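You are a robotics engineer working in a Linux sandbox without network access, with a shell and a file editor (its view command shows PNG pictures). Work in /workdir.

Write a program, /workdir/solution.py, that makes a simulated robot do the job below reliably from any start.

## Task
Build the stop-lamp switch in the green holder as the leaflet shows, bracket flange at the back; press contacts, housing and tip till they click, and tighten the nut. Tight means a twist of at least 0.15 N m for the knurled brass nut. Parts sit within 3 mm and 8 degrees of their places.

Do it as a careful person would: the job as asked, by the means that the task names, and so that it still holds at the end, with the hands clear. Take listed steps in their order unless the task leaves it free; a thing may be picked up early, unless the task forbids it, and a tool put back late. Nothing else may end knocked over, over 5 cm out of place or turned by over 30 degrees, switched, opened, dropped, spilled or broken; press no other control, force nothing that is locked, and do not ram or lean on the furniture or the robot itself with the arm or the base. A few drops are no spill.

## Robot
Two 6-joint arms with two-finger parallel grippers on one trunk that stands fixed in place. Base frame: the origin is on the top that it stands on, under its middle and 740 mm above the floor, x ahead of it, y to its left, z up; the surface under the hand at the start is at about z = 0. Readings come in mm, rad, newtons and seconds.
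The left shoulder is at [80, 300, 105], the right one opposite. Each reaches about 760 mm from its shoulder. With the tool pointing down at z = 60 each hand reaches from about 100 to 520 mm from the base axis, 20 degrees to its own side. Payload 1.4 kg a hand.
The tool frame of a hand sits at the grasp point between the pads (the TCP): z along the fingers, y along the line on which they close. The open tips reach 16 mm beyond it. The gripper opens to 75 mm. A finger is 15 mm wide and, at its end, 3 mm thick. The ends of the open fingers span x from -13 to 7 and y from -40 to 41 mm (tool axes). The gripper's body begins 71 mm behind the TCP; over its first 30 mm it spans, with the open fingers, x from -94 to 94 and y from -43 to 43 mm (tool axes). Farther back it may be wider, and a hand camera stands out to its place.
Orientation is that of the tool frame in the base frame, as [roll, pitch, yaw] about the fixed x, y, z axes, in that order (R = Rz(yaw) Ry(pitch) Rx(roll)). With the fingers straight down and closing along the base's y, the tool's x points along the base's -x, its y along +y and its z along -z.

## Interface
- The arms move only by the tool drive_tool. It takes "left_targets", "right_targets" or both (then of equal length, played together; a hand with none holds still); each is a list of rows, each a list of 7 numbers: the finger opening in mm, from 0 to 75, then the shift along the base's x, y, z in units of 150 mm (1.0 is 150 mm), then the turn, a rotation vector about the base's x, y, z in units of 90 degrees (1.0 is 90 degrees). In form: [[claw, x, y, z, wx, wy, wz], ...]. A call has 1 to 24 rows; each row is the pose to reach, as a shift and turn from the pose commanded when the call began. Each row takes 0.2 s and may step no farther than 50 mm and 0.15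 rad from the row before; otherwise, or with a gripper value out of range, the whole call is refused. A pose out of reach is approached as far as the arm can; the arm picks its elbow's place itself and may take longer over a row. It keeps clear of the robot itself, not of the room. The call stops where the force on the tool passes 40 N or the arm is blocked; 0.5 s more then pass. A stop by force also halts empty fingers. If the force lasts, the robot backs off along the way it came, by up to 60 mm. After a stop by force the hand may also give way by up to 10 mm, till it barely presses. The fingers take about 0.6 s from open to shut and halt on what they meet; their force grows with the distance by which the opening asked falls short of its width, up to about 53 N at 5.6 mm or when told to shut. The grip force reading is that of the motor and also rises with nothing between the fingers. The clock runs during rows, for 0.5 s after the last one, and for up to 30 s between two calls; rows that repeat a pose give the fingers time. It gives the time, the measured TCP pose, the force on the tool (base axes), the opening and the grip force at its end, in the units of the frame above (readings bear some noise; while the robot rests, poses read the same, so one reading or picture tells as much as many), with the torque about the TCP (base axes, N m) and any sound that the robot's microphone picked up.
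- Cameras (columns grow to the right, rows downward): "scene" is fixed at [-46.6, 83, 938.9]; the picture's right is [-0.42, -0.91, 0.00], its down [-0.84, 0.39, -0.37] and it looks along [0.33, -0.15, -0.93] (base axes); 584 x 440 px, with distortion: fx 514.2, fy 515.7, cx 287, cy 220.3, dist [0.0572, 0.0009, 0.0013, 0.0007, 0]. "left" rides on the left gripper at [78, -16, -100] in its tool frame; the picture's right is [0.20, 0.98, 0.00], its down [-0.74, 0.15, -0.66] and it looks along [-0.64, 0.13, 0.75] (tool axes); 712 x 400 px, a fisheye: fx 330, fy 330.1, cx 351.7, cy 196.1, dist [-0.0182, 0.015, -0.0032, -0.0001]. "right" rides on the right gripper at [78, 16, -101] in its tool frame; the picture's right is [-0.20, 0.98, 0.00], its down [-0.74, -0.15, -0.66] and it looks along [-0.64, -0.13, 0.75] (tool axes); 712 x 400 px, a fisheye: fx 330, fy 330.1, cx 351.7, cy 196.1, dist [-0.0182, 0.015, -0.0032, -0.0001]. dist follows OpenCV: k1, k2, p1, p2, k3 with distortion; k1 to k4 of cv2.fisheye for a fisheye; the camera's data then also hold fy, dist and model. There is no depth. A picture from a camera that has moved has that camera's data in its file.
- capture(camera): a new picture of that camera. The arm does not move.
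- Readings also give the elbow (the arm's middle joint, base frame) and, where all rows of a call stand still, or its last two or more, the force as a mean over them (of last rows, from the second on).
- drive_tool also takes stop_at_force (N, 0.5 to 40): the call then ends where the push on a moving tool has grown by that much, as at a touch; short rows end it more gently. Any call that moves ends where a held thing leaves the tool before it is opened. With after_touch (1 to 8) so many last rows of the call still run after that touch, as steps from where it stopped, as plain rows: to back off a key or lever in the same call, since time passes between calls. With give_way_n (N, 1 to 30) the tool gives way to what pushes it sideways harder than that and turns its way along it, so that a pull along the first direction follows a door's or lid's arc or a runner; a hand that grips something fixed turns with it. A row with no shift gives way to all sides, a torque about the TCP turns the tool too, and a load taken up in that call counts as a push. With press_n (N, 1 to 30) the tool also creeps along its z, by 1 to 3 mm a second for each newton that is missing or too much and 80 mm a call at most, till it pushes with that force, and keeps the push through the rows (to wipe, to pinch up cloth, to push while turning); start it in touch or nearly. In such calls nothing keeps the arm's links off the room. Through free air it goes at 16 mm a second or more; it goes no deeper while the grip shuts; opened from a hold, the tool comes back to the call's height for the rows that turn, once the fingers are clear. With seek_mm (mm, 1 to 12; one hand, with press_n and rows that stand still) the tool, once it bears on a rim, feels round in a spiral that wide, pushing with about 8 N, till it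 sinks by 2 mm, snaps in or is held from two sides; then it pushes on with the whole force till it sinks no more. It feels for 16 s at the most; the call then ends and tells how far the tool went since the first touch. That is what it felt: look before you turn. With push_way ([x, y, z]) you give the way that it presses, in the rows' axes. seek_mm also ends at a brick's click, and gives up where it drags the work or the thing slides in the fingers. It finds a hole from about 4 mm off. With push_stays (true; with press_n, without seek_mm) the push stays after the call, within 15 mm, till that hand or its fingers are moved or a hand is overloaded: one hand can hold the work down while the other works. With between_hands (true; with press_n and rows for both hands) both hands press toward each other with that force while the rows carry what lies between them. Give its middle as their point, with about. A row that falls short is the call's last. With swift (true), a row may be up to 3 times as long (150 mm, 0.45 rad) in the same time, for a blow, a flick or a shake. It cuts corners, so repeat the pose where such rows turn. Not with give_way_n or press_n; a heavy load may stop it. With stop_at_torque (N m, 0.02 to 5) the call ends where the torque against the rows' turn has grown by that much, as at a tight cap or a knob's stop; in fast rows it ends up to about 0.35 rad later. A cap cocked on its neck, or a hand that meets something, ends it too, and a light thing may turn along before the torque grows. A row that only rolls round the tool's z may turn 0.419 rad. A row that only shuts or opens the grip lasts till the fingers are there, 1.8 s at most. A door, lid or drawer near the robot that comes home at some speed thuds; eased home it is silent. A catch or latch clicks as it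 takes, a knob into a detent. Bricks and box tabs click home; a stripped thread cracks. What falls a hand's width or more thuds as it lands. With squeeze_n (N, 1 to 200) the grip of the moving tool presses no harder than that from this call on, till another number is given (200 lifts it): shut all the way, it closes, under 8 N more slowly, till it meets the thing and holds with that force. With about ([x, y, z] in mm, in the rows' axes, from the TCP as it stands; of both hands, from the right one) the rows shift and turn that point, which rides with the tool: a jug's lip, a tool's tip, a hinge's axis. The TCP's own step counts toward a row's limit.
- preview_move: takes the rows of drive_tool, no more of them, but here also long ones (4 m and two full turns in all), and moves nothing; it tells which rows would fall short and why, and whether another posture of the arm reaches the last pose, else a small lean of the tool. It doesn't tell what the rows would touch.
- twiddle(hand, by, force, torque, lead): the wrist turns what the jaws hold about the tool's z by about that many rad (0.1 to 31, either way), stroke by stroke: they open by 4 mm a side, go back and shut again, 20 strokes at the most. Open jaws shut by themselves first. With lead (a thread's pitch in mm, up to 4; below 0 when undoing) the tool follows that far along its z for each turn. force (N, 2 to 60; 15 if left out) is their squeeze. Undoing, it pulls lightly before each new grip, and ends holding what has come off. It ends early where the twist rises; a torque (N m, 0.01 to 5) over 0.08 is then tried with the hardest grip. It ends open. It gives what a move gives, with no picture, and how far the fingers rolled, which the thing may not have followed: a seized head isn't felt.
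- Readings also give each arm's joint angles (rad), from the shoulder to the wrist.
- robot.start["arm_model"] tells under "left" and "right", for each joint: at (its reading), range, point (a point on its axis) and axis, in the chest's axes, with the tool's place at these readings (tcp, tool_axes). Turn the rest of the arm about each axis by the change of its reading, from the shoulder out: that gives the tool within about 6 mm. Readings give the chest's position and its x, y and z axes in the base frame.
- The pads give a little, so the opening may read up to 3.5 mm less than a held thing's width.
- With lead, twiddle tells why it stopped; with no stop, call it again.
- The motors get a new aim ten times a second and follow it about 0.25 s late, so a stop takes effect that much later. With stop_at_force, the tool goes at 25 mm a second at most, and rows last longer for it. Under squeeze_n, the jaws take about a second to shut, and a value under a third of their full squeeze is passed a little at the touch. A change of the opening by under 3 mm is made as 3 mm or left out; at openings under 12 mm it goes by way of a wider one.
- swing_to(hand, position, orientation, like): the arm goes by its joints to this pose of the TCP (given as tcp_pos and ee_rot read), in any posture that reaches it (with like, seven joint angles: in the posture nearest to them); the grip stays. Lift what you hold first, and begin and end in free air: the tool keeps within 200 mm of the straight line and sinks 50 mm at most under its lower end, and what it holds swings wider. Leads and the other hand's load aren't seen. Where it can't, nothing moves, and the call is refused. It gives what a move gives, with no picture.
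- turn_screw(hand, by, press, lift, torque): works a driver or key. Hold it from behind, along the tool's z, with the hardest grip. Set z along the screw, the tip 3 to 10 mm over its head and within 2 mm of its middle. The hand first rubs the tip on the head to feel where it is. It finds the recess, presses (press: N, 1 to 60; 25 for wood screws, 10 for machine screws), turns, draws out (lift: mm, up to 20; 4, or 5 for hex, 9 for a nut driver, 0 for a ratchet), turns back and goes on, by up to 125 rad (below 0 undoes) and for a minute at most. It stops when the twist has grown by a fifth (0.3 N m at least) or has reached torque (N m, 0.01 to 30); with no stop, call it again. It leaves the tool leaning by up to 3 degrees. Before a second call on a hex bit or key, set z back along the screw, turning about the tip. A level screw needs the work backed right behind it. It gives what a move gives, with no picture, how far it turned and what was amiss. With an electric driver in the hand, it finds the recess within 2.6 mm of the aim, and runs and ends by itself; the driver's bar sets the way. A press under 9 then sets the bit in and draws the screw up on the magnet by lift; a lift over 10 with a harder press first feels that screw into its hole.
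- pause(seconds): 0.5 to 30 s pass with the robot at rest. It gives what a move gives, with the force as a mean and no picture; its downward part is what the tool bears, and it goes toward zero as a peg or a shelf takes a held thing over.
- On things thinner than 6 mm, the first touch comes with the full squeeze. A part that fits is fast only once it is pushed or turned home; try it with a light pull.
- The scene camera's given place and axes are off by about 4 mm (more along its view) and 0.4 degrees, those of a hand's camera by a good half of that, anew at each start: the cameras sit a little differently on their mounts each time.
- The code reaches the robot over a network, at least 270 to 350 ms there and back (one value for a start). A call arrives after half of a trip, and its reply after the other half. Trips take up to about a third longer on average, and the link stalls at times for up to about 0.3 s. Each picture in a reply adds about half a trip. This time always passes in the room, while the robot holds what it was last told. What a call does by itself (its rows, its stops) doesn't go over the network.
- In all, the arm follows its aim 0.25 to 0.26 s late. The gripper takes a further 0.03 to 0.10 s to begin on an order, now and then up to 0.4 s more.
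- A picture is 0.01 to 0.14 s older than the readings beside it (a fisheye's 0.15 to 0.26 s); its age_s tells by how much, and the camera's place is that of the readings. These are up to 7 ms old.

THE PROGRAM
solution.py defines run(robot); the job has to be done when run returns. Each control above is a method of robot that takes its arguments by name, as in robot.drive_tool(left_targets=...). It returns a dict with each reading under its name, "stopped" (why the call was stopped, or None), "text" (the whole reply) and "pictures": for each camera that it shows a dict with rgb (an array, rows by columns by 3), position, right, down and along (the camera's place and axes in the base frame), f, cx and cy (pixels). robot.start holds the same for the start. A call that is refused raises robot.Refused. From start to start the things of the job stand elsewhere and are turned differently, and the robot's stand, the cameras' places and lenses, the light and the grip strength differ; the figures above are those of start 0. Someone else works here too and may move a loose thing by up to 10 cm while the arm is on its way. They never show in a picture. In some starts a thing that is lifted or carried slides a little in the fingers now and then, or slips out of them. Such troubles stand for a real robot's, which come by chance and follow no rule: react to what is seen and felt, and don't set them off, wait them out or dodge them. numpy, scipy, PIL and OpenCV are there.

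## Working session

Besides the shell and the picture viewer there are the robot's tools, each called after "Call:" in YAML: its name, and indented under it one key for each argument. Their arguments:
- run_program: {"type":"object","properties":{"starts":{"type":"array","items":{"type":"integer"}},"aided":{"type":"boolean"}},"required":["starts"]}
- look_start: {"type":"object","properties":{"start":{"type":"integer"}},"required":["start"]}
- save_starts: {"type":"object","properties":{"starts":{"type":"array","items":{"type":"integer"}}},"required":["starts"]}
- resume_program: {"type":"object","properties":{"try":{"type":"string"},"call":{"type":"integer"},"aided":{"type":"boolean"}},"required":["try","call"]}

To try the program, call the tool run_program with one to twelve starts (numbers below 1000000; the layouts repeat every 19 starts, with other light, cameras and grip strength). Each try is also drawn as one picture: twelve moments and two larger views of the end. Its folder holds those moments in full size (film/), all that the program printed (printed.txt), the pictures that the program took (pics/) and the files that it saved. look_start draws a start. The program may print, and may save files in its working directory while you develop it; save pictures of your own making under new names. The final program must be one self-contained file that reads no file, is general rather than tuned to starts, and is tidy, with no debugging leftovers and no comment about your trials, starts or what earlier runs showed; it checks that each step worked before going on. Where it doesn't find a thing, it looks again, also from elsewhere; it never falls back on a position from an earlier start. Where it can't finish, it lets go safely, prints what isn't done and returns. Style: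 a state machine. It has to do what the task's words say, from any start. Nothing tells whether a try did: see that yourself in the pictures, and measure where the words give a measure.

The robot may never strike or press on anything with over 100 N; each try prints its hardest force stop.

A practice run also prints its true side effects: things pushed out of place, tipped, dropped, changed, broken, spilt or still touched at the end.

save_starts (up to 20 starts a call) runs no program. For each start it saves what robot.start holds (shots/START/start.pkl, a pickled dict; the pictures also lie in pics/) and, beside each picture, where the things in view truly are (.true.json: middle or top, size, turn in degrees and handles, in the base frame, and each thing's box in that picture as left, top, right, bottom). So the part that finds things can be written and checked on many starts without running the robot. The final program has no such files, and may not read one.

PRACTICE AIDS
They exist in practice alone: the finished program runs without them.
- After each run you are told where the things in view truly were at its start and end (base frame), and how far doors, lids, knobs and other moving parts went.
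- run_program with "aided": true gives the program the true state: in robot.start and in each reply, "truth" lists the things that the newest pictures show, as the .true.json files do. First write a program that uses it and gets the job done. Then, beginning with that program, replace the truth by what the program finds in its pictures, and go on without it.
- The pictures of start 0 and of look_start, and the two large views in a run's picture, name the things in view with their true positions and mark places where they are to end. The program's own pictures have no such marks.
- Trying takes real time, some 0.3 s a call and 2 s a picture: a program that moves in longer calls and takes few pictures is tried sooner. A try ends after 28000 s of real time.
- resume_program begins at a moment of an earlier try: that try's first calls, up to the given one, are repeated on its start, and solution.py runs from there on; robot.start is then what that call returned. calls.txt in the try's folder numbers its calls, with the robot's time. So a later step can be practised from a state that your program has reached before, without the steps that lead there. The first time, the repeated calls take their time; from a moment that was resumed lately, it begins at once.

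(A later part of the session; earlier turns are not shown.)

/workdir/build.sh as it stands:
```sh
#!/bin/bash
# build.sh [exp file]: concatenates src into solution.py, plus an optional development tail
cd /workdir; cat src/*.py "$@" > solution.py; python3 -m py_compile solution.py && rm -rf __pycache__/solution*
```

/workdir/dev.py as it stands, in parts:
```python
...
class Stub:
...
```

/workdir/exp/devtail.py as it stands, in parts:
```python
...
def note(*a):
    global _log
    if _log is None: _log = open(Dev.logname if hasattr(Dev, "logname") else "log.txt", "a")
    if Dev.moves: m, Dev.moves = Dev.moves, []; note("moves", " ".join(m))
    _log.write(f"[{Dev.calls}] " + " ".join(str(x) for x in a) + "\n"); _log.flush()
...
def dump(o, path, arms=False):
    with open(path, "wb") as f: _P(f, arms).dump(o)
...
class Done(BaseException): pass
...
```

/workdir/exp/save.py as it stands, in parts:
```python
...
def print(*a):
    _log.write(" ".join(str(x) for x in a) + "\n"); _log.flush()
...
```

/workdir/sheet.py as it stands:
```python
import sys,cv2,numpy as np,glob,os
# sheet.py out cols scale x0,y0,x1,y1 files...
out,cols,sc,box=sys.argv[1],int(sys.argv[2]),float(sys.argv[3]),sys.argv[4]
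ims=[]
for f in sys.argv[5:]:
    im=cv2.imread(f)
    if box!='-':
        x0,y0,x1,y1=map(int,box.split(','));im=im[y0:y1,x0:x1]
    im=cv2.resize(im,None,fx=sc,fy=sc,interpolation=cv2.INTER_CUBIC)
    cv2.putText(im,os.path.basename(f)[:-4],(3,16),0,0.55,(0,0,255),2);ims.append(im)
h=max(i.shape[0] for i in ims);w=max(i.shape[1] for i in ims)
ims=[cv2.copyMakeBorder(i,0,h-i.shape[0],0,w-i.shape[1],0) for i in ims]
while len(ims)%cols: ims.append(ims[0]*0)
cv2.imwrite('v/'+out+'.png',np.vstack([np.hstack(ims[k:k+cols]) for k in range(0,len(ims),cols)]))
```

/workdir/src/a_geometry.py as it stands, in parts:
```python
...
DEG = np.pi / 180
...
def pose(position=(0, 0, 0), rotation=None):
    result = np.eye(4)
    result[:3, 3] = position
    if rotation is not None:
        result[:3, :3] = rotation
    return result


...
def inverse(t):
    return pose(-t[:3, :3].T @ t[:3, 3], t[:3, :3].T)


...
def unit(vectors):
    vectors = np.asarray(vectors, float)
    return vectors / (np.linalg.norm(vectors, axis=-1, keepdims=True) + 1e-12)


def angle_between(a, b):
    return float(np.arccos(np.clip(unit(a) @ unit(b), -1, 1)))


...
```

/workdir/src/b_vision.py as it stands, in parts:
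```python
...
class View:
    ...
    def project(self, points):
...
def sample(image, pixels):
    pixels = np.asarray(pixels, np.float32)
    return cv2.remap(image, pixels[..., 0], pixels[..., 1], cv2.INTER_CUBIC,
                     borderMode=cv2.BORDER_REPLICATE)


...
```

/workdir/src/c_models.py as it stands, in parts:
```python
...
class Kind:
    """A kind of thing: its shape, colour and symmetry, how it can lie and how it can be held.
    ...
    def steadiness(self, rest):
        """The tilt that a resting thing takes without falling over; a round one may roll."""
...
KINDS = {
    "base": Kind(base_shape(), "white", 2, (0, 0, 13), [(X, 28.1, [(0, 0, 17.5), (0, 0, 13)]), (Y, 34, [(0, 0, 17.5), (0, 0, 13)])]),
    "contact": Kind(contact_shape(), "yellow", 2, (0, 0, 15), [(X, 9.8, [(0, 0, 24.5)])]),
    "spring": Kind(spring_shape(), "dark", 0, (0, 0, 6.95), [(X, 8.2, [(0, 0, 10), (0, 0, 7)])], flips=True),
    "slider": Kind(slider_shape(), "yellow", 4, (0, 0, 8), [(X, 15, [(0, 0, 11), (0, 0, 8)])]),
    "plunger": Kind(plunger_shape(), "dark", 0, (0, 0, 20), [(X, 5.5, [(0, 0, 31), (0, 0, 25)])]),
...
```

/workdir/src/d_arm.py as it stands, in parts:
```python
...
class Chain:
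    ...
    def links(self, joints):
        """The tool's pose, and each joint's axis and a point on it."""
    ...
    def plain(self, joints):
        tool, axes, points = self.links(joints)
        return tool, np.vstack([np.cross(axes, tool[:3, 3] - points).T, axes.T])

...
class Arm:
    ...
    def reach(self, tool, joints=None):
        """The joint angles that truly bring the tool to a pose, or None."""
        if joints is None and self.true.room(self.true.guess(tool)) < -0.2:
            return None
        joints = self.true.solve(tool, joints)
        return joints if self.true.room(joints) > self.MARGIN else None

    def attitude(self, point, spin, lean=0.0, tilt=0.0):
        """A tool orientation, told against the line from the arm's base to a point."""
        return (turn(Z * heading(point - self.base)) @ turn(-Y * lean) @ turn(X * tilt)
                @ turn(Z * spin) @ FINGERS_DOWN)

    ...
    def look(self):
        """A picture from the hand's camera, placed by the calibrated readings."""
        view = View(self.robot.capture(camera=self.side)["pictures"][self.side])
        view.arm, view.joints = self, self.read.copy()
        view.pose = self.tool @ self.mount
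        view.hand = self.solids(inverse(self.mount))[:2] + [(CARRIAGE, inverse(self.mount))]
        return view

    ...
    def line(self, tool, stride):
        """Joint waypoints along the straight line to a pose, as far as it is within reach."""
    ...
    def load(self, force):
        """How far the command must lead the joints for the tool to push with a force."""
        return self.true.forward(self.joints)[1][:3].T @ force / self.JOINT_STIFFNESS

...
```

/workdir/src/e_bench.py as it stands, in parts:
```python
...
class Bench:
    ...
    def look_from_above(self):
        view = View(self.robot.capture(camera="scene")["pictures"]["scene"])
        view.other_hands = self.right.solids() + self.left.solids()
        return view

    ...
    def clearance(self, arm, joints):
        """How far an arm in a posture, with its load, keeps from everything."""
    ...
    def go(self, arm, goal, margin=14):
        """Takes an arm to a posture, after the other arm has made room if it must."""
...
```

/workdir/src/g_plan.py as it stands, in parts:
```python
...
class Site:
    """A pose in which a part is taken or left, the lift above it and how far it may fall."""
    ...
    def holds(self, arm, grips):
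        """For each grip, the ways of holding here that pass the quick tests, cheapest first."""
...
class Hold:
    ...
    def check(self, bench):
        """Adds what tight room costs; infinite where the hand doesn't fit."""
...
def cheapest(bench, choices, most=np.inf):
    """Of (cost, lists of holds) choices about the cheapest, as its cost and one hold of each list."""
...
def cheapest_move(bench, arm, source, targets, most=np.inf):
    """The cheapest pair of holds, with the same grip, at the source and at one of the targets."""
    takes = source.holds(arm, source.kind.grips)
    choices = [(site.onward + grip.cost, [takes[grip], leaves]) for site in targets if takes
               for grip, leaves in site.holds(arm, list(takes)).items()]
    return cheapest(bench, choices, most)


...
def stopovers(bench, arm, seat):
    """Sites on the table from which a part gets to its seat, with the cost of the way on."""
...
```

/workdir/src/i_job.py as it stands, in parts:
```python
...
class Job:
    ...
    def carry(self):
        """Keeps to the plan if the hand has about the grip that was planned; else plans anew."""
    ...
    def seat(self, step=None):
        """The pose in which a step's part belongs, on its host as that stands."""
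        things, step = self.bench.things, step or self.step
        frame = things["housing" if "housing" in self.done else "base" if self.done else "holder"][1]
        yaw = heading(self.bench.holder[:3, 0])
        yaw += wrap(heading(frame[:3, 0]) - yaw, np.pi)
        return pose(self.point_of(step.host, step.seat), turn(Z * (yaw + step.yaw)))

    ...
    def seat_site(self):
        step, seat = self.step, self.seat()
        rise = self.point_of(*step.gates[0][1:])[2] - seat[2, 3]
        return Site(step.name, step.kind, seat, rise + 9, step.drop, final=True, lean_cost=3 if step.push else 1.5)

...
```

View /workdir/v/a.png

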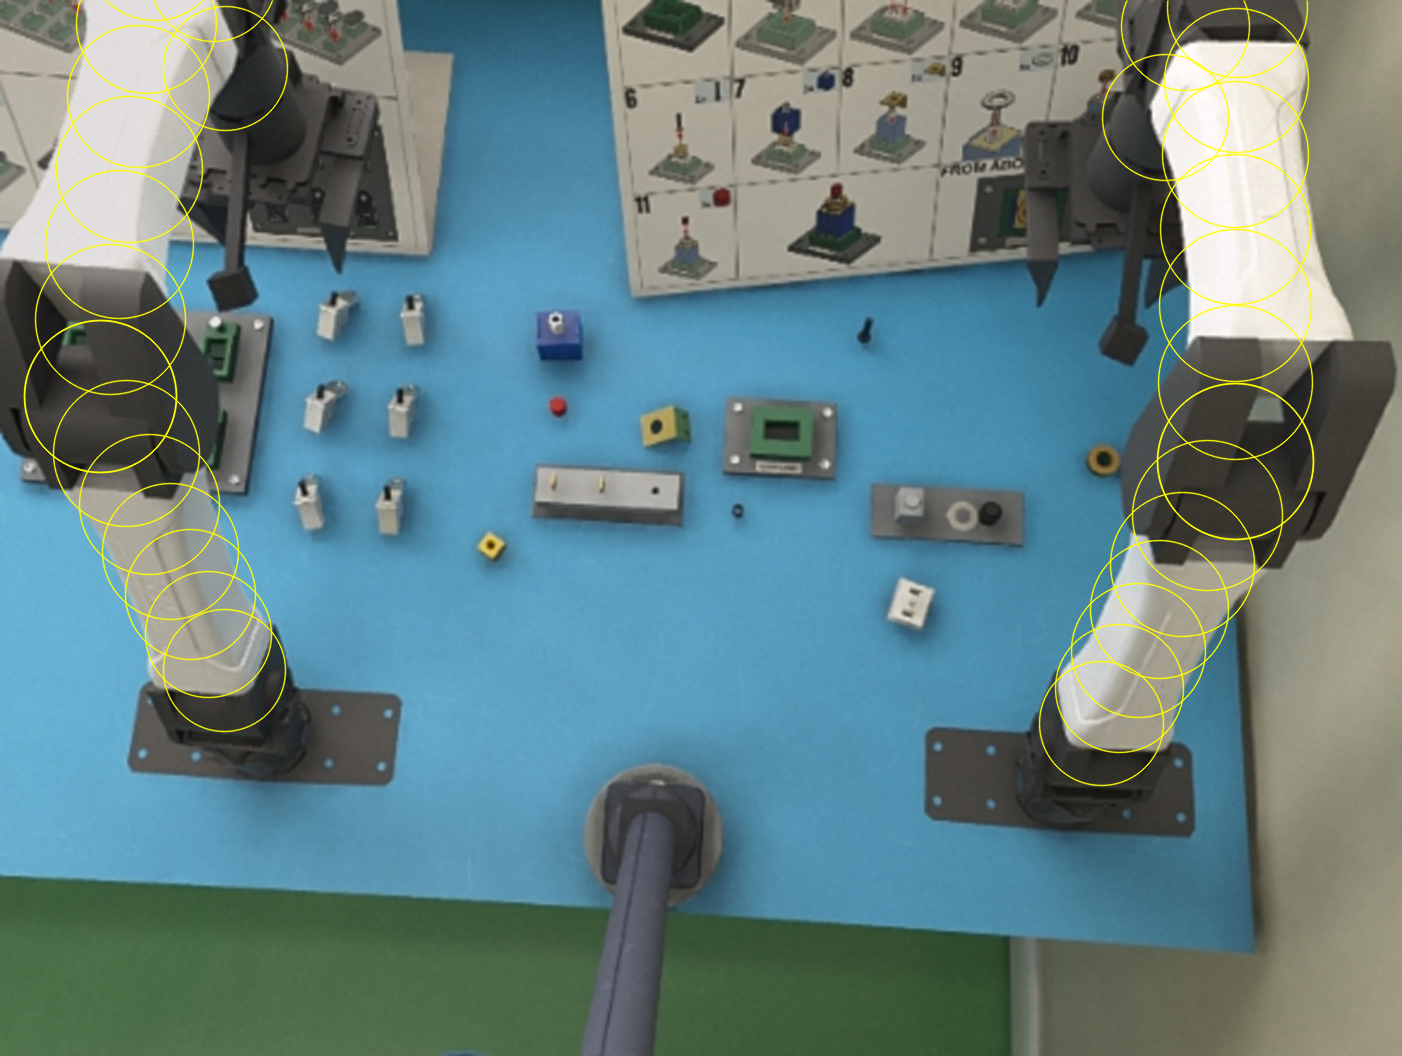

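```bash
cd /workdir && ls runs/021_start20/ck | head -4; cat > exp/cfg.py <<'E'
resume = "/workdir/runs/021_start20/ck/0068_base_find.pkl"
def hook(job):
    b = job.bench; L, R = b.left, b.right
    out = []
    def eye_pose(eye, target):
        best = None
        for spin in np.arange(-120, 121, 10) * DEG:
            for lean in np.arange(0, 90, 8) * DEG:
                for tilt in np.arange(-70, 71, 14) * DEG:
                    rot = L.attitude(eye, spin, lean, tilt); tool = pose(eye - rot @ L.mount[:3, 3], rot)
                    d = unit(carry(inverse(tool @ L.mount), target))
                    c = angle_between(d, unit(np.array([0, -0.2, 1.0])))
                    if c < 0.2 and (best is None or c < best[0]):
                        q = L.reach(tool)
                        if q is not None and b.clearance(L, q) > 20: best = (c, q)
        return best and best[1]
    for rq, eye, tgt in ((np.array([0, 0.1, 1.6, 1.44, 1.57, 0]), [300, 170, 300], [250, -300, 280]),
                         (np.array([0, 0.1, 1.2, 0.6, 1.57, 0]), [300, 170, 300], [250, -300, 280]),
                         (np.array([0.9, -0.2, 1.9, 1.44, 1.57, 0]), [380, 190, 330], [200, -130, 300])):
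        note(b.go(R, rq)); q = eye_pose(np.array(eye, float), np.array(tgt, float)); note(q)
        if q is not None and b.go(L, q): out.append((b.look(L), R.joints, R.true))
        out.append((b.look_from_above(), R.joints, R.true))
    dump(out, "arm.pkl")
    raise Done()
E
./build.sh exp/devtail.py
```

```text
0000_base_set_up.pkl
0068_base_find.pkl
0068_base_plan.pkl
0068_base_survey.pkl
```

Call:
resume_program:
  try: "021_start20"
  call: 68

```text
start 20: the program ran to its end; ended at 142 s after 13 calls; force stops 0; side effects: none; picture: runs/023_start20/film.png
truly, at the start (base frame, mm): white terminal base middle [363.0, -43.0, 14.0], turned 69.0 degrees; steel spring middle [358.0, 44.0, 7.0], turned 178.0 degrees; yellow slider middle [410.0, 160.0, 8.0], turned -40.0 degrees; black plunger middle [309.0, -36.0, 28.0], turned -43.0 degrees; pedal bracket middle [106.0, -115.0, 2.0], turned 40.0 degrees; steel washer middle [270.0, -228.0, 6.0], turned -99.0 degrees; brass contact middle [263.0, 97.0, 20.0], turned -90.0 degrees; brass contact middle [263.0, 59.0, 20.0], turned -90.0 degrees; blue switch housing middle [247.0, -88.0, 26.0], turned -145.0 degrees; knurled brass nut middle [326.0, -176.0, 5.0], turned 153.0 degrees; red rubber tip middle [317.0, -325.0, 6.0], turned 109.0 degrees; fifth switch plunger middle [405.0, 286.0, 31.0], slid to 0.0 (shut 0.0, open 8.0); white door switch middle [402.0, 287.0, 8.0], turned -20.0 degrees; sixth switch plunger middle [406.0, 225.0, 31.0], slid to 0.0 (shut 0.0, open 8.0); third switch plunger middle [325.0, 286.0, 31.0], slid to 0.0 (shut 0.0, open 8.0); white door switch middle [402.0, 224.0, 8.0], turned 7.0 degrees
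truly, at the end (base frame, mm): white terminal base middle [363.0, -43.0, 14.0], turned 69.0 degrees; steel spring middle [358.0, 44.0, 7.0], turned 178.0 degrees; black plunger middle [309.0, -36.0, 28.0], turned -43.0 degrees; pedal bracket middle [106.0, -115.0, 2.0], turned 40.0 degrees; steel washer middle [270.0, -228.0, 6.0], turned -99.0 degrees; brass contact middle [263.0, 97.0, 20.0], turned -90.0 degrees; brass contact middle [263.0, 59.0, 20.0], turned -90.0 degrees; blue switch housing middle [247.0, -88.0, 26.0], turned -145.0 degrees; knurled brass nut middle [326.0, -176.0, 5.0], turned 153.0 degrees; red rubber tip middle [317.0, -325.0, 6.0], turned 109.0 degrees; white door switch middle [322.0, 224.0, 8.0], turned -4.0 degrees; white door switch middle [242.0, 224.0, 8.0], turned 1.0 degrees; white door switch middle [402.0, 224.0, 8.0], turned 7.0 degrees; white door switch middle [322.0, 287.0, 8.0], turned -20.0 degrees; white door switch middle [242.0, 289.0, 8.0], turned 13.0 degrees; leaflet middle [566.0, -91.0, 133.0], turned -102.0 degrees
truly, parts that move: fifth switch plunger slides from 0 (shut) to 8 (open) mm: 0 at the start, 0 to 0 on the way, 0 at the end; sixth switch plunger slides from 0 (shut) to 8 (open) mm: 0 at the start, 0 to 0 on the way, 0 at the end; third switch plunger slides from 0 (shut) to 8 (open) mm: 0 at the start, 0 to 0 on the way, 0 at the end; first switch plunger slides from 0 (shut) to 8 (open) mm: 0 at the start, 0 to 0 on the way, 0 at the end; second switch plunger slides from 0 (shut) to 8 (open) mm: 0 at the start, 0 to 0 on the way, 0 at the end; fourth switch plunger slides from 0 (shut) to 8 (open) mm: 0 at the start, 0 to 0 on the way, 0 at the end
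```

```bash
cd /workdir && cat > t4.py <<'E'
from dev import *
out=load("runs/023_start20/arm.pkl",Stub())
print([(v.fisheye) for v,_,_ in out])
ims=[]
def truej(ch,q):
    tool,J=ch.plain(q); return q+ch.errors[:6]+np.r_[0,ch.errors[6:9]*J[2,1:4]/300,0,0]
for v,q,ch in out:
    if not v.fisheye: continue
    _,ax,pts=ch.links(truej(ch,q)); pts=pts+np.r_[ch.errors[15:],0]
    ex=unit(pts[3]-pts[2]); ey=ax[2]; ez=np.cross(ex,ey); O=pts[2]
    S=1.6; u,w=np.meshgrid(np.arange(-110,370,1/S),np.arange(110,-220,-1/S))
    P=O+u[...,None]*ex+w[...,None]*ez
    im=sample(v.rgb[...,::-1].copy(),v.project(P)); im=(255*(im/255.)**0.6).astype(np.uint8)
    for g in range(-100,370,50): cv2.line(im,(int((g+110)*S),0),(int((g+110)*S),999),(0,200,0),1)
    for g in range(-200,110,50): cv2.line(im,(0,int((110-g)*S)),(999,int((110-g)*S)),(0,200,0),1)
    for p in pts[1:]:
        c=(int(((p-O)@ex+110)*S),int((110-(p-O)@ez)*S)); cv2.circle(im,c,int(45*S),(0,255,255),1); cv2.circle(im,c,3,(0,0,255),-1)
    ims.append(im)
    print([((p-O)@ex).round(0) for p in pts],[((p-O)@ez).round(0) for p in pts],(v.eye-O)@ey)
cv2.imwrite('v/a.png',np.hstack(ims[:2]))
E
python3 t4.py
```

```text
[True, False, True, False, True, False]
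[np.float64(-80.0), np.float64(-56.0), np.float64(0.0), np.float64(252.0), np.float64(288.0), np.float64(247.0)] [np.float64(-296.0), np.float64(-258.0), np.float64(0.0), np.float64(0.0), np.float64(-76.0), np.float64(-109.0)] 469.4854348310108
[np.float64(-191.0), np.float64(-153.0), np.float64(0.0), np.float64(252.0), np.float64(332.0), np.float64(328.0)] [np.float64(-241.0), np.float64(-215.0), np.float64(0.0), np.float64(-0.0), np.float64(-26.0), np.float64(-79.0)] 469.4734105004339
[np.float64(-1.0), np.float64(23.0), np.float64(0.0), np.float64(252.0), np.float64(289.0), np.float64(248.0)] [np.float64(-301.0), np.float64(-263.0), np.float64(0.0), np.float64(-0.0), np.float64(-76.0), np.float64(-109.0)] 48.86360112392673
```

View /workdir/v/a.png

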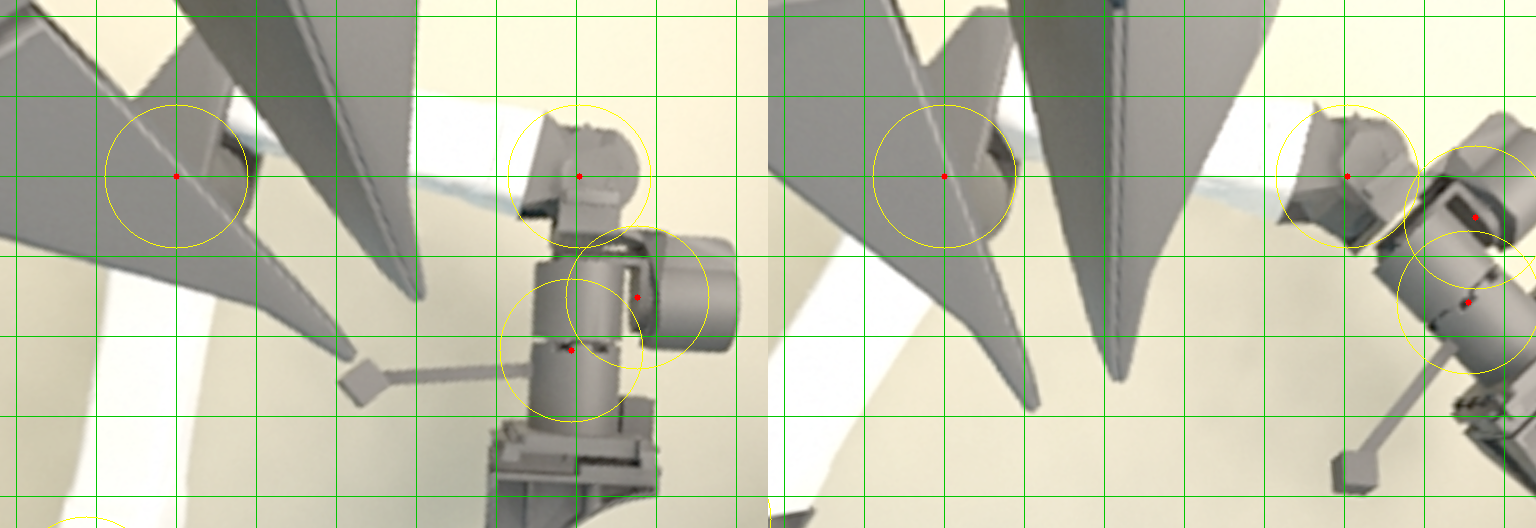

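```bash
cd /workdir
W=200 ./lg 021 22 | grep -E "inspect|locate left contact [0-9]+ \[\(0\.[5-9]" | head -20; W=200 ./lg 021 24 | grep -E "inspect bracket|locate bracket|inspect left" | head -5;  W=200 ./lg 021 25 | grep -E "inspect bracket|locate bracket" | head -3; ls runs/021_start22/snap | grep "leftcontact_find.jpg" | head -4;  python3 sheet.py a 2 1 - $(ls runs/021_start22/snap/*leftcontact_find.jpg | head -2) $(ls runs/021_start24/snap/*bracket_find.jpg | head -1) $(ls runs/021_start25/snap/*bracket_find.jpg | head -1)
```

```text
[68] locate left contact 13 [(0.59, '<-54.2 177.0 5.9 t0 y-1>'), (0.42, '<18.0 -263.9 3.2 t84 y7>'), (0.4, '<229.4 -175.6 3.2 t84 y77>')]
[92] inspect base 0.83 <-129.8 -104.4 0.0 t0 y73>
[119] inspect base 0.84 <-94.5 -86.9 -0.0 t0 y101>
[212] locate left contact 4 [(0.73, '<-55.6 174.1 5.9 t0 y171>'), (0.36, '<-41.0 126.8 5.9 t1 y90>'), (0.34, '<-41.0 118.4 5.9 t1 y90>')]
[225] locate left contact 4 [(0.71, '<-55.4 174.0 6.0 t0 y8>'), (0.35, '<-40.9 118.8 5.9 t1 y90>'), (0.27, '<-40.8 126.3 5.9 t1 y90>')]
[229] inspect left contact 0.59 <-54.9 173.9 6.0 t0 y10>
[231] locate left contact 5 [(0.54, '<-53.7 177.6 5.9 t0 y172>'), (0.34, '<-34.3 191.0 3.1 t84 y88>'), (0.23, '<-43.7 93.8 5.8 t0 y80>')]
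[233] locate left contact 3 [(0.66, '<-54.0 173.2 6.0 t0 y-1>'), (0.14, '<-69.5 153.0 5.9 t0 y90>'), (0.07, '<-69.0 146.0 5.9 t0 y100>')]
[245] locate left contact 4 [(0.71, '<-55.9 175.2 6.1 t0 y6>'), (0.39, '<-55.3 161.0 5.8 t0 y71>'), (0.13, '<-68.0 139.2 6.0 t0 y-1>')]
[249] locate left contact 4 [(0.73, '<-54.6 178.1 5.9 t0 y1>'), (0.17, '<-69.7 144.9 5.9 t0 y89>'), (0.16, '<-69.7 141.0 5.9 t0 y90>')]
[253] locate left contact 4 [(0.74, '<-55.6 177.8 5.9 t0 y-2>'), (0.31, '<-40.8 131.8 5.9 t0 y90>'), (0.24, '<-41.2 123.3 5.9 t1 y98>')]
[257] locate left contact 3 [(0.53, '<-54.2 175.0 6.0 t0 y-0>'), (0.18, '<-50.7 113.8 5.9 t0 y149>'), (0.07, '<-41.0 133.1 5.9 t0 y140>')]
[263] locate left contact 4 [(0.69, '<-54.2 174.2 6.0 t0 y-0>'), (0.19, '<-41.7 122.6 5.9 t0 y89>'), (0.19, '<-70.7 93.0 5.8 t0 y170>')]
[265] locate left contact 3 [(0.72, '<-54.1 173.4 5.9 t0 y7>'), (0.21, '<-44.0 153.2 5.9 t0 y100>'), (0.09, '<-68.1 139.9 5.9 t0 y120>')]
[269] locate left contact 5 [(0.57, '<-54.0 174.7 5.9 t0 y-0>'), (0.22, '<-62.7 172.6 8.1 t84 y180>'), (0.2, '<-61.3 140.0 5.9 t0 y-1>')]
[273] locate left contact 1 [(0.68, '<-54.2 180.1 6.0 t0 y0>')]
[278] locate left contact 1 [(0.57, '<193.8 -157.6 0.5 t90 y14>')]
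[282] inspect left contact 0.33 <224.8 -158.3 0.5 t90 y-62>
[288] locate left contact 4 [(0.68, '<-53.8 177.7 5.9 t0 y174>'), (0.25, '<-55.0 139.1 5.9 t0 y88>'), (0.23, '<-55.1 138.7 5.9 t0 y88>')]
[298] locate left contact 2 [(0.59, '<181.6 -27.7 3.2 t84 y-70>'), (0.34, '<-50.9 191.2 6.0 t0 y6>')]
[68] locate bracket 14 [(0.81, '<-80.1 -45.1 8.2 t34 y-69>'), (0.39, '<-54.6 177.6 7.8 t34 y1>'), (0.36, '<-41.6 177.7 7.8 t34 y179>')]
[160] inspect left contact 0.57 <-54.4 175.7 6.0 t0 y8>
[167] inspect left contact 0.0 False
[217] inspect left contact 0.65 <-54.8 173.8 6.0 t0 y171>
[539] locate bracket 3 [(0.85, '<-80.6 -45.3 7.9 t34 y-68>'), (0.35, '<184.3 -180.2 13.0 t91 y-150>'), (0.19, '<-61.2 -100.9 27.9 t0 y-0>')]
[68] locate bracket 5 [(0.74, '<-168.4 -47.7 7.9 t34 y109>'), (0.36, '<186.3 -236.8 7.8 t34 y-20>'), (0.33, '<10.5 -58.9 7.8 t34 y69>')]
[517] locate bracket 0 []
[526] locate bracket 2 [(0.89, '<-169.9 -48.5 8.2 t34 y110>'), (0.25, '<-61.5 -99.0 28.3 t2 y-0>')]
0229_leftcontact_find.jpg
0282_leftcontact_find.jpg
0316_leftcontact_find.jpg
0322_leftcontact_find.jpg
```

View /workdir/v/a.png

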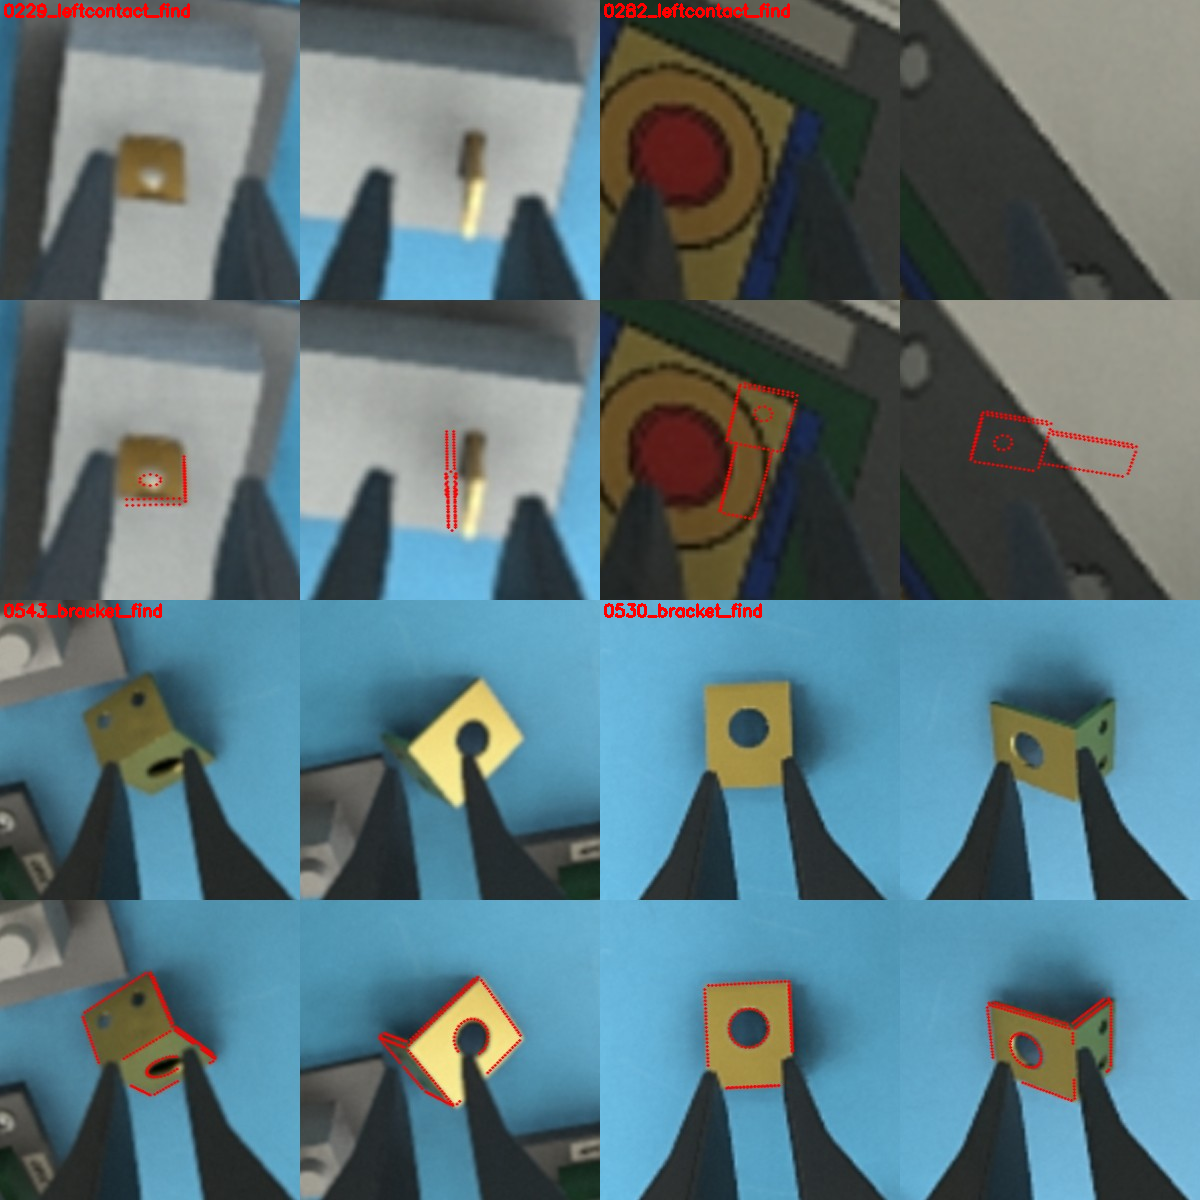

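```bash
cd /workdir && cat > t4.py <<'E'
from dev import *
K=KINDS['bracket']
for r in K.rests: print('rest',r[2,:3].round(2),round(K.steadiness(r),2))
for n,k in KINDS.items(): print(n,[(r[2,:3].round(2).tolist(),round(float(k.steadiness(r)),2)) for r in k.rests])
for s,c in ((24,'0531'),(25,'0509')):
    job=load(f"runs/021_start{s}/ck/{c}_bracket_plan.pkl",Stub())['job'];b=job.bench
    place=b.things['bracket'][1]; seat=job.seat_site()
    src=Site('bracket',K,place,26,taking=True)
    takes=src.holds(b.right,K.grips)
    leaves=seat.holds(b.right,K.grips)
    def pitch(g): return round(np.degrees(np.arctan2(g.pose[0,2],-g.pose[2,2]))), int(g.pose[1,1])
    for nm,H in (('take',takes),('seat',leaves)):
        ok={}
        for g,hs in H.items():
            for h in hs:
                h.check(b); ok.setdefault(pitch(g),[]).append(h.cost)
        print(s,nm,{k:round(float(min(v)),1) for k,v in sorted(ok.items())})
    st=stopovers(b,b.right,seat); print(len(st))
    t=time.time();print(cheapest_move(b,b.right,src,st)[0],time.time()-t)
E
python3 t4.py
```

```text
rest [0.56 0.   0.83] 1.36
rest [0. 1. 0.] 0.42
rest [-1.  0.  0.] 0.56
rest [ 0. -1.  0.] 0.42
rest [ 0.  0. -1.] 1.8
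base [([0.0, 0.0, 1.0], 0.54), ([0.86, 0.0, 0.51], 0.5), ([0.0, 0.95, 0.32], 0.27), ([0.0, 1.0, 0.0], 0.06), ([1.0, 0.0, 0.0], 0.07), ([-0.68, 0.0, -0.73], 0.45), ([-0.0, 0.59, -0.81], 0.37), ([0.0, 0.0, -1.0], 0.1)]
contact [([0.99, 0.0, 0.11], 0.1), ([0.0, 1.0, 0.0], 9.52)]
spring [([0.0, 0.0, 1.0], 0.6), ([-0.98, 0.2, 0.0], 0.86)]
slider [([0.0, 0.0, 1.0], 0.94), ([0.0, 1.0, 0.0], 1.0), ([0.0, 0.0, -1.0], 0.95)]
plunger [([0.0, 0.0, 1.0], 0.11), ([-0.55, 0.83, -0.08], 0.67), ([0.0, 0.0, -1.0], 0.08)]
housing [([0.0, 0.0, 1.0], 0.64), ([0.0, 1.0, 0.0], 0.76), ([-1.0, 0.0, 0.0], 0.91), ([0.0, 0.0, -1.0], 0.16)]
bracket [([0.56, 0.0, 0.83], 1.36), ([0.0, 1.0, 0.0], 0.42), ([-1.0, 0.0, 0.0], 0.56), ([0.0, -1.0, 0.0], 0.42), ([0.0, 0.0, -1.0], 1.8)]
washer [([0.0, 0.0, 1.0], 11.67), ([-0.98, 0.2, 0.0], 0.21)]
nut [([0.0, 0.0, 1.0], 2.66), ([-0.56, 0.83, 0.0], 0.39)]
tip [([0.0, 0.0, 1.0], 1.08), ([-0.98, 0.2, 0.0], 0.61), ([-0.15, 0.73, -0.67], 0.07), ([0.0, 0.0, -1.0], 0.98)]
rack [([0.0, 0.0, 1.0], 2.25), ([0.9, 0.0, -0.43], 0.24), ([0.0, 0.0, -1.0], 1.23)]
stand [([0.0, 0.0, 1.0], 4.67), ([-0.92, 0.0, -0.39], 0.43), ([0.89, 0.0, -0.46], 0.43), ([-0.55, 0.16, -0.82], 0.18), ([-0.12, 0.18, -0.98], 0.08), ([0.12, 0.18, -0.98], 0.08)]
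24 take {(-90, -1): inf, (-90, 1): inf, (-82, -1): 5.1, (-82, 1): inf, (-75, -1): 2.8, (-75, 1): inf, (-68, -1): 1.9, (-68, 1): inf, (-60, -1): 1.1, (-60, 1): 1.5, (-53, -1): 0.6, (-53, 1): 0.6, (-45, -1): 0.2, (-45, 1): 0.2, (-38, -1): 0.0, (-38, 1): 0.0, (-30, -1): 0.0, (-30, 1): 0.0, (-23, -1): 0.2, (-23, 1): 0.2, (-15, -1): 0.6, (-15, 1): 1.0, (-7, -1): 1.1, (0, -1): 1.8, (7, -1): 4.0, (15, -1): inf, (23, -1): inf}
24 seat {(-7, 1): 1.7, (0, 1): 1.4, (7, 1): 2.1, (15, 1): inf, (23, 1): inf, (30, 1): inf, (38, 1): inf, (45, 1): inf, (53, 1): inf, (60, 1): inf}
0
inf 0.008495092391967773
25 take {(-75, 1): inf, (-68, 1): inf, (-60, 1): inf, (-53, 1): inf, (-45, 1): inf, (-38, 1): 1.5, (-30, 1): 0.0, (-23, 1): 0.2, (-15, -1): inf, (-15, 1): 0.6, (-7, -1): inf, (-7, 1): inf, (0, -1): 3.0, (0, 1): inf, (7, -1): 4.4, (7, 1): inf, (15, -1): inf, (15, 1): inf, (23, -1): inf, (23, 1): inf}
25 seat {(-7, 1): 1.6, (0, 1): 1.2, (7, 1): 1.9, (15, 1): inf, (23, 1): inf, (30, 1): inf, (38, 1): inf, (45, 1): inf, (53, 1): inf, (60, 1): inf}
0
inf 0.008069753646850586
```

```bash
cd /workdir && cat > t4.py <<'E'
from dev import *
K=KINDS['bracket']
job=load(f"runs/021_start24/ck/0531_bracket_plan.pkl",Stub())['job'];b=job.bench
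seat=job.seat_site()
def pitch(g): return round(np.degrees(np.arctan2(g.pose[0,2],-g.pose[2,2]))), int(g.pose[1,1])
pts=[(15,0,1),(17,0,-2),(9,0,1),(20.5,0,-1),(21,0,-3),(19,0,1)]
for p in pts:
    K2=Kind(K.shape,'yellow',1,K.centre,[(Y,26,[p])]); seat.kind=K2
    print(p,[(pitch(g)[0],g.cost,round(float(cheapest(b,[(0,[hs])])[0]),1)) for g,hs in seat.holds(b.right,K2.grips).items() if np.isfinite(cheapest(b,[(0,[hs])])[0])])
E
python3 t4.py; W=250 ./lg 021 20 | grep -A12 "== find bracket" | cut -c1-250
```

```text
(15, 0, 1) [(7, 1.5, 2.1), (0, 1.5, 1.4), (-7, 1.5, 1.7)]
(17, 0, -2) []
(9, 0, 1) []
(20.5, 0, -1) [(7, 0.0, 2.8), (0, 0.0, 2.5), (7, 0.4, 2.8), (0, 0.4, 2.5), (7, 1.5, 2.4), (0, 1.5, 1.8), (-7, 1.5, 2.1)]
(21, 0, -3) [(7, 0.0, 2.4), (0, 0.0, 2.0), (-7, 0.0, 3.1), (7, 0.4, 2.4), (0, 0.4, 2.0), (-7, 0.4, 2.8), (7, 1.5, 2.4), (0, 1.5, 2.0), (-7, 1.5, 2.6)]
(19, 0, 1) [(7, 1.5, 1.1), (0, 1.5, 0.4), (-7, 1.5, 0.9)]
[446] == find bracket t=723 cpu=75
[446] plan 4.89 {right <-205.5 -39.7 7.7 t34 y130> c1.9 lean34 cl-140 w26 o35 d0.0 tip[15.8  0.   0.1]} {right <0.1 0.2 59.9 t0 y3> c1.5 lean0 cl93 w26 o31 d1.5 tip[15.8  0.   0.1]}
[448] register right 1 0.84 483 (0.2 -1.4 1.8 | -0.3 -0.0 -0.5)
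[448] sight 0.87 (-4.0 1.4 -0.2 | 1.2 0.9 -0.4)
[449] take 11.2 (1.2 0.1 -0.3 | 0.3 -0.1 0.1)
[450] sight 0.75 (-2.7 1.7 -0.3 | 1.4 1.6 0.2)
[451] plan 5.31 {right <-212.2 -36.6 7.2 t38 y130> c2.3 lean38 cl-140 w26 o35 d0.0 tip[15.8  0.   0.1]} {right <0.1 0.2 59.9 t0 y3> c1.5 lean0 cl93 w26 o31 d1.5 tip[15.8  0.   0.1]}
[453] sight 0.8 (2.1 -1.5 -0.2 | 1.3 0.7 -0.4)
[456] take 11.5 (0.9 -0.8 0.1 | -0.2 -0.2 -0.3)
[457] sight 0.71 (-2.9 2.5 -0.0 | -0.1 0.4 0.5)
[458] take 1.0 (0.4 1.0 1.1 | 0.3 -0.1 0.4)
[459] sight 0.69 (-2.4 1.5 -0.1 | 0.4 0.6 0.0)
[465] take 0.0 (-0.2 -0.2 -1.1 | -0.2 0.1 -0.1)
```

```bash
cd /workdir && python3 sheet.py a 5 0.9 - runs/021_start20/snap/04{48,50,53,57,59}*.jpg;  W=250 ./lg 021 20 | grep -A22 "== find bracket" | tail -10
```

```text
[466] shut 25.1 26 33.8
[468] weigh 1 0.67 0.9 169 (-0.7 -0.4 -0.4 | 0.5 -1.2 -0.4) 25.1
[468] carry {right <0.1 0.2 59.9 t0 y3> c1.5 lean0 cl93 w26 o31 d1.5 tip[15.8  0.   0.1]}
[474] host housing 0.71 446 (0.0 0.1 0.2 | 0.0 -0.2 0.3)
[474] host plunger 0.67 28 (-0.3 -0.1 0.0 | 0.2 -0.4 -0.0)
[474] weigh 2 0.49 0.77 417 (5.3 0.2 -7.7 | 0.3 11.1 0.2) 25.1
[474] weigh 2 0.8 0.95 421 (6.0 0.3 -10.9 | 0.4 7.3 0.3) 25.1
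[474] carry {right <-0.0 0.2 60.1 t0 y3> c1.3 lean6 cl94 w26 o31 d0.5 tip[23.9  0.2 -7.2]}
[477] host housing 0.71 470 (-0.0 0.0 0.1 | 0.0 -0.1 -0.1)
[477] host plunger 0.67 28 (-0.1 -0.0 -0.0 | 0.1 -0.2 -0.0)
```

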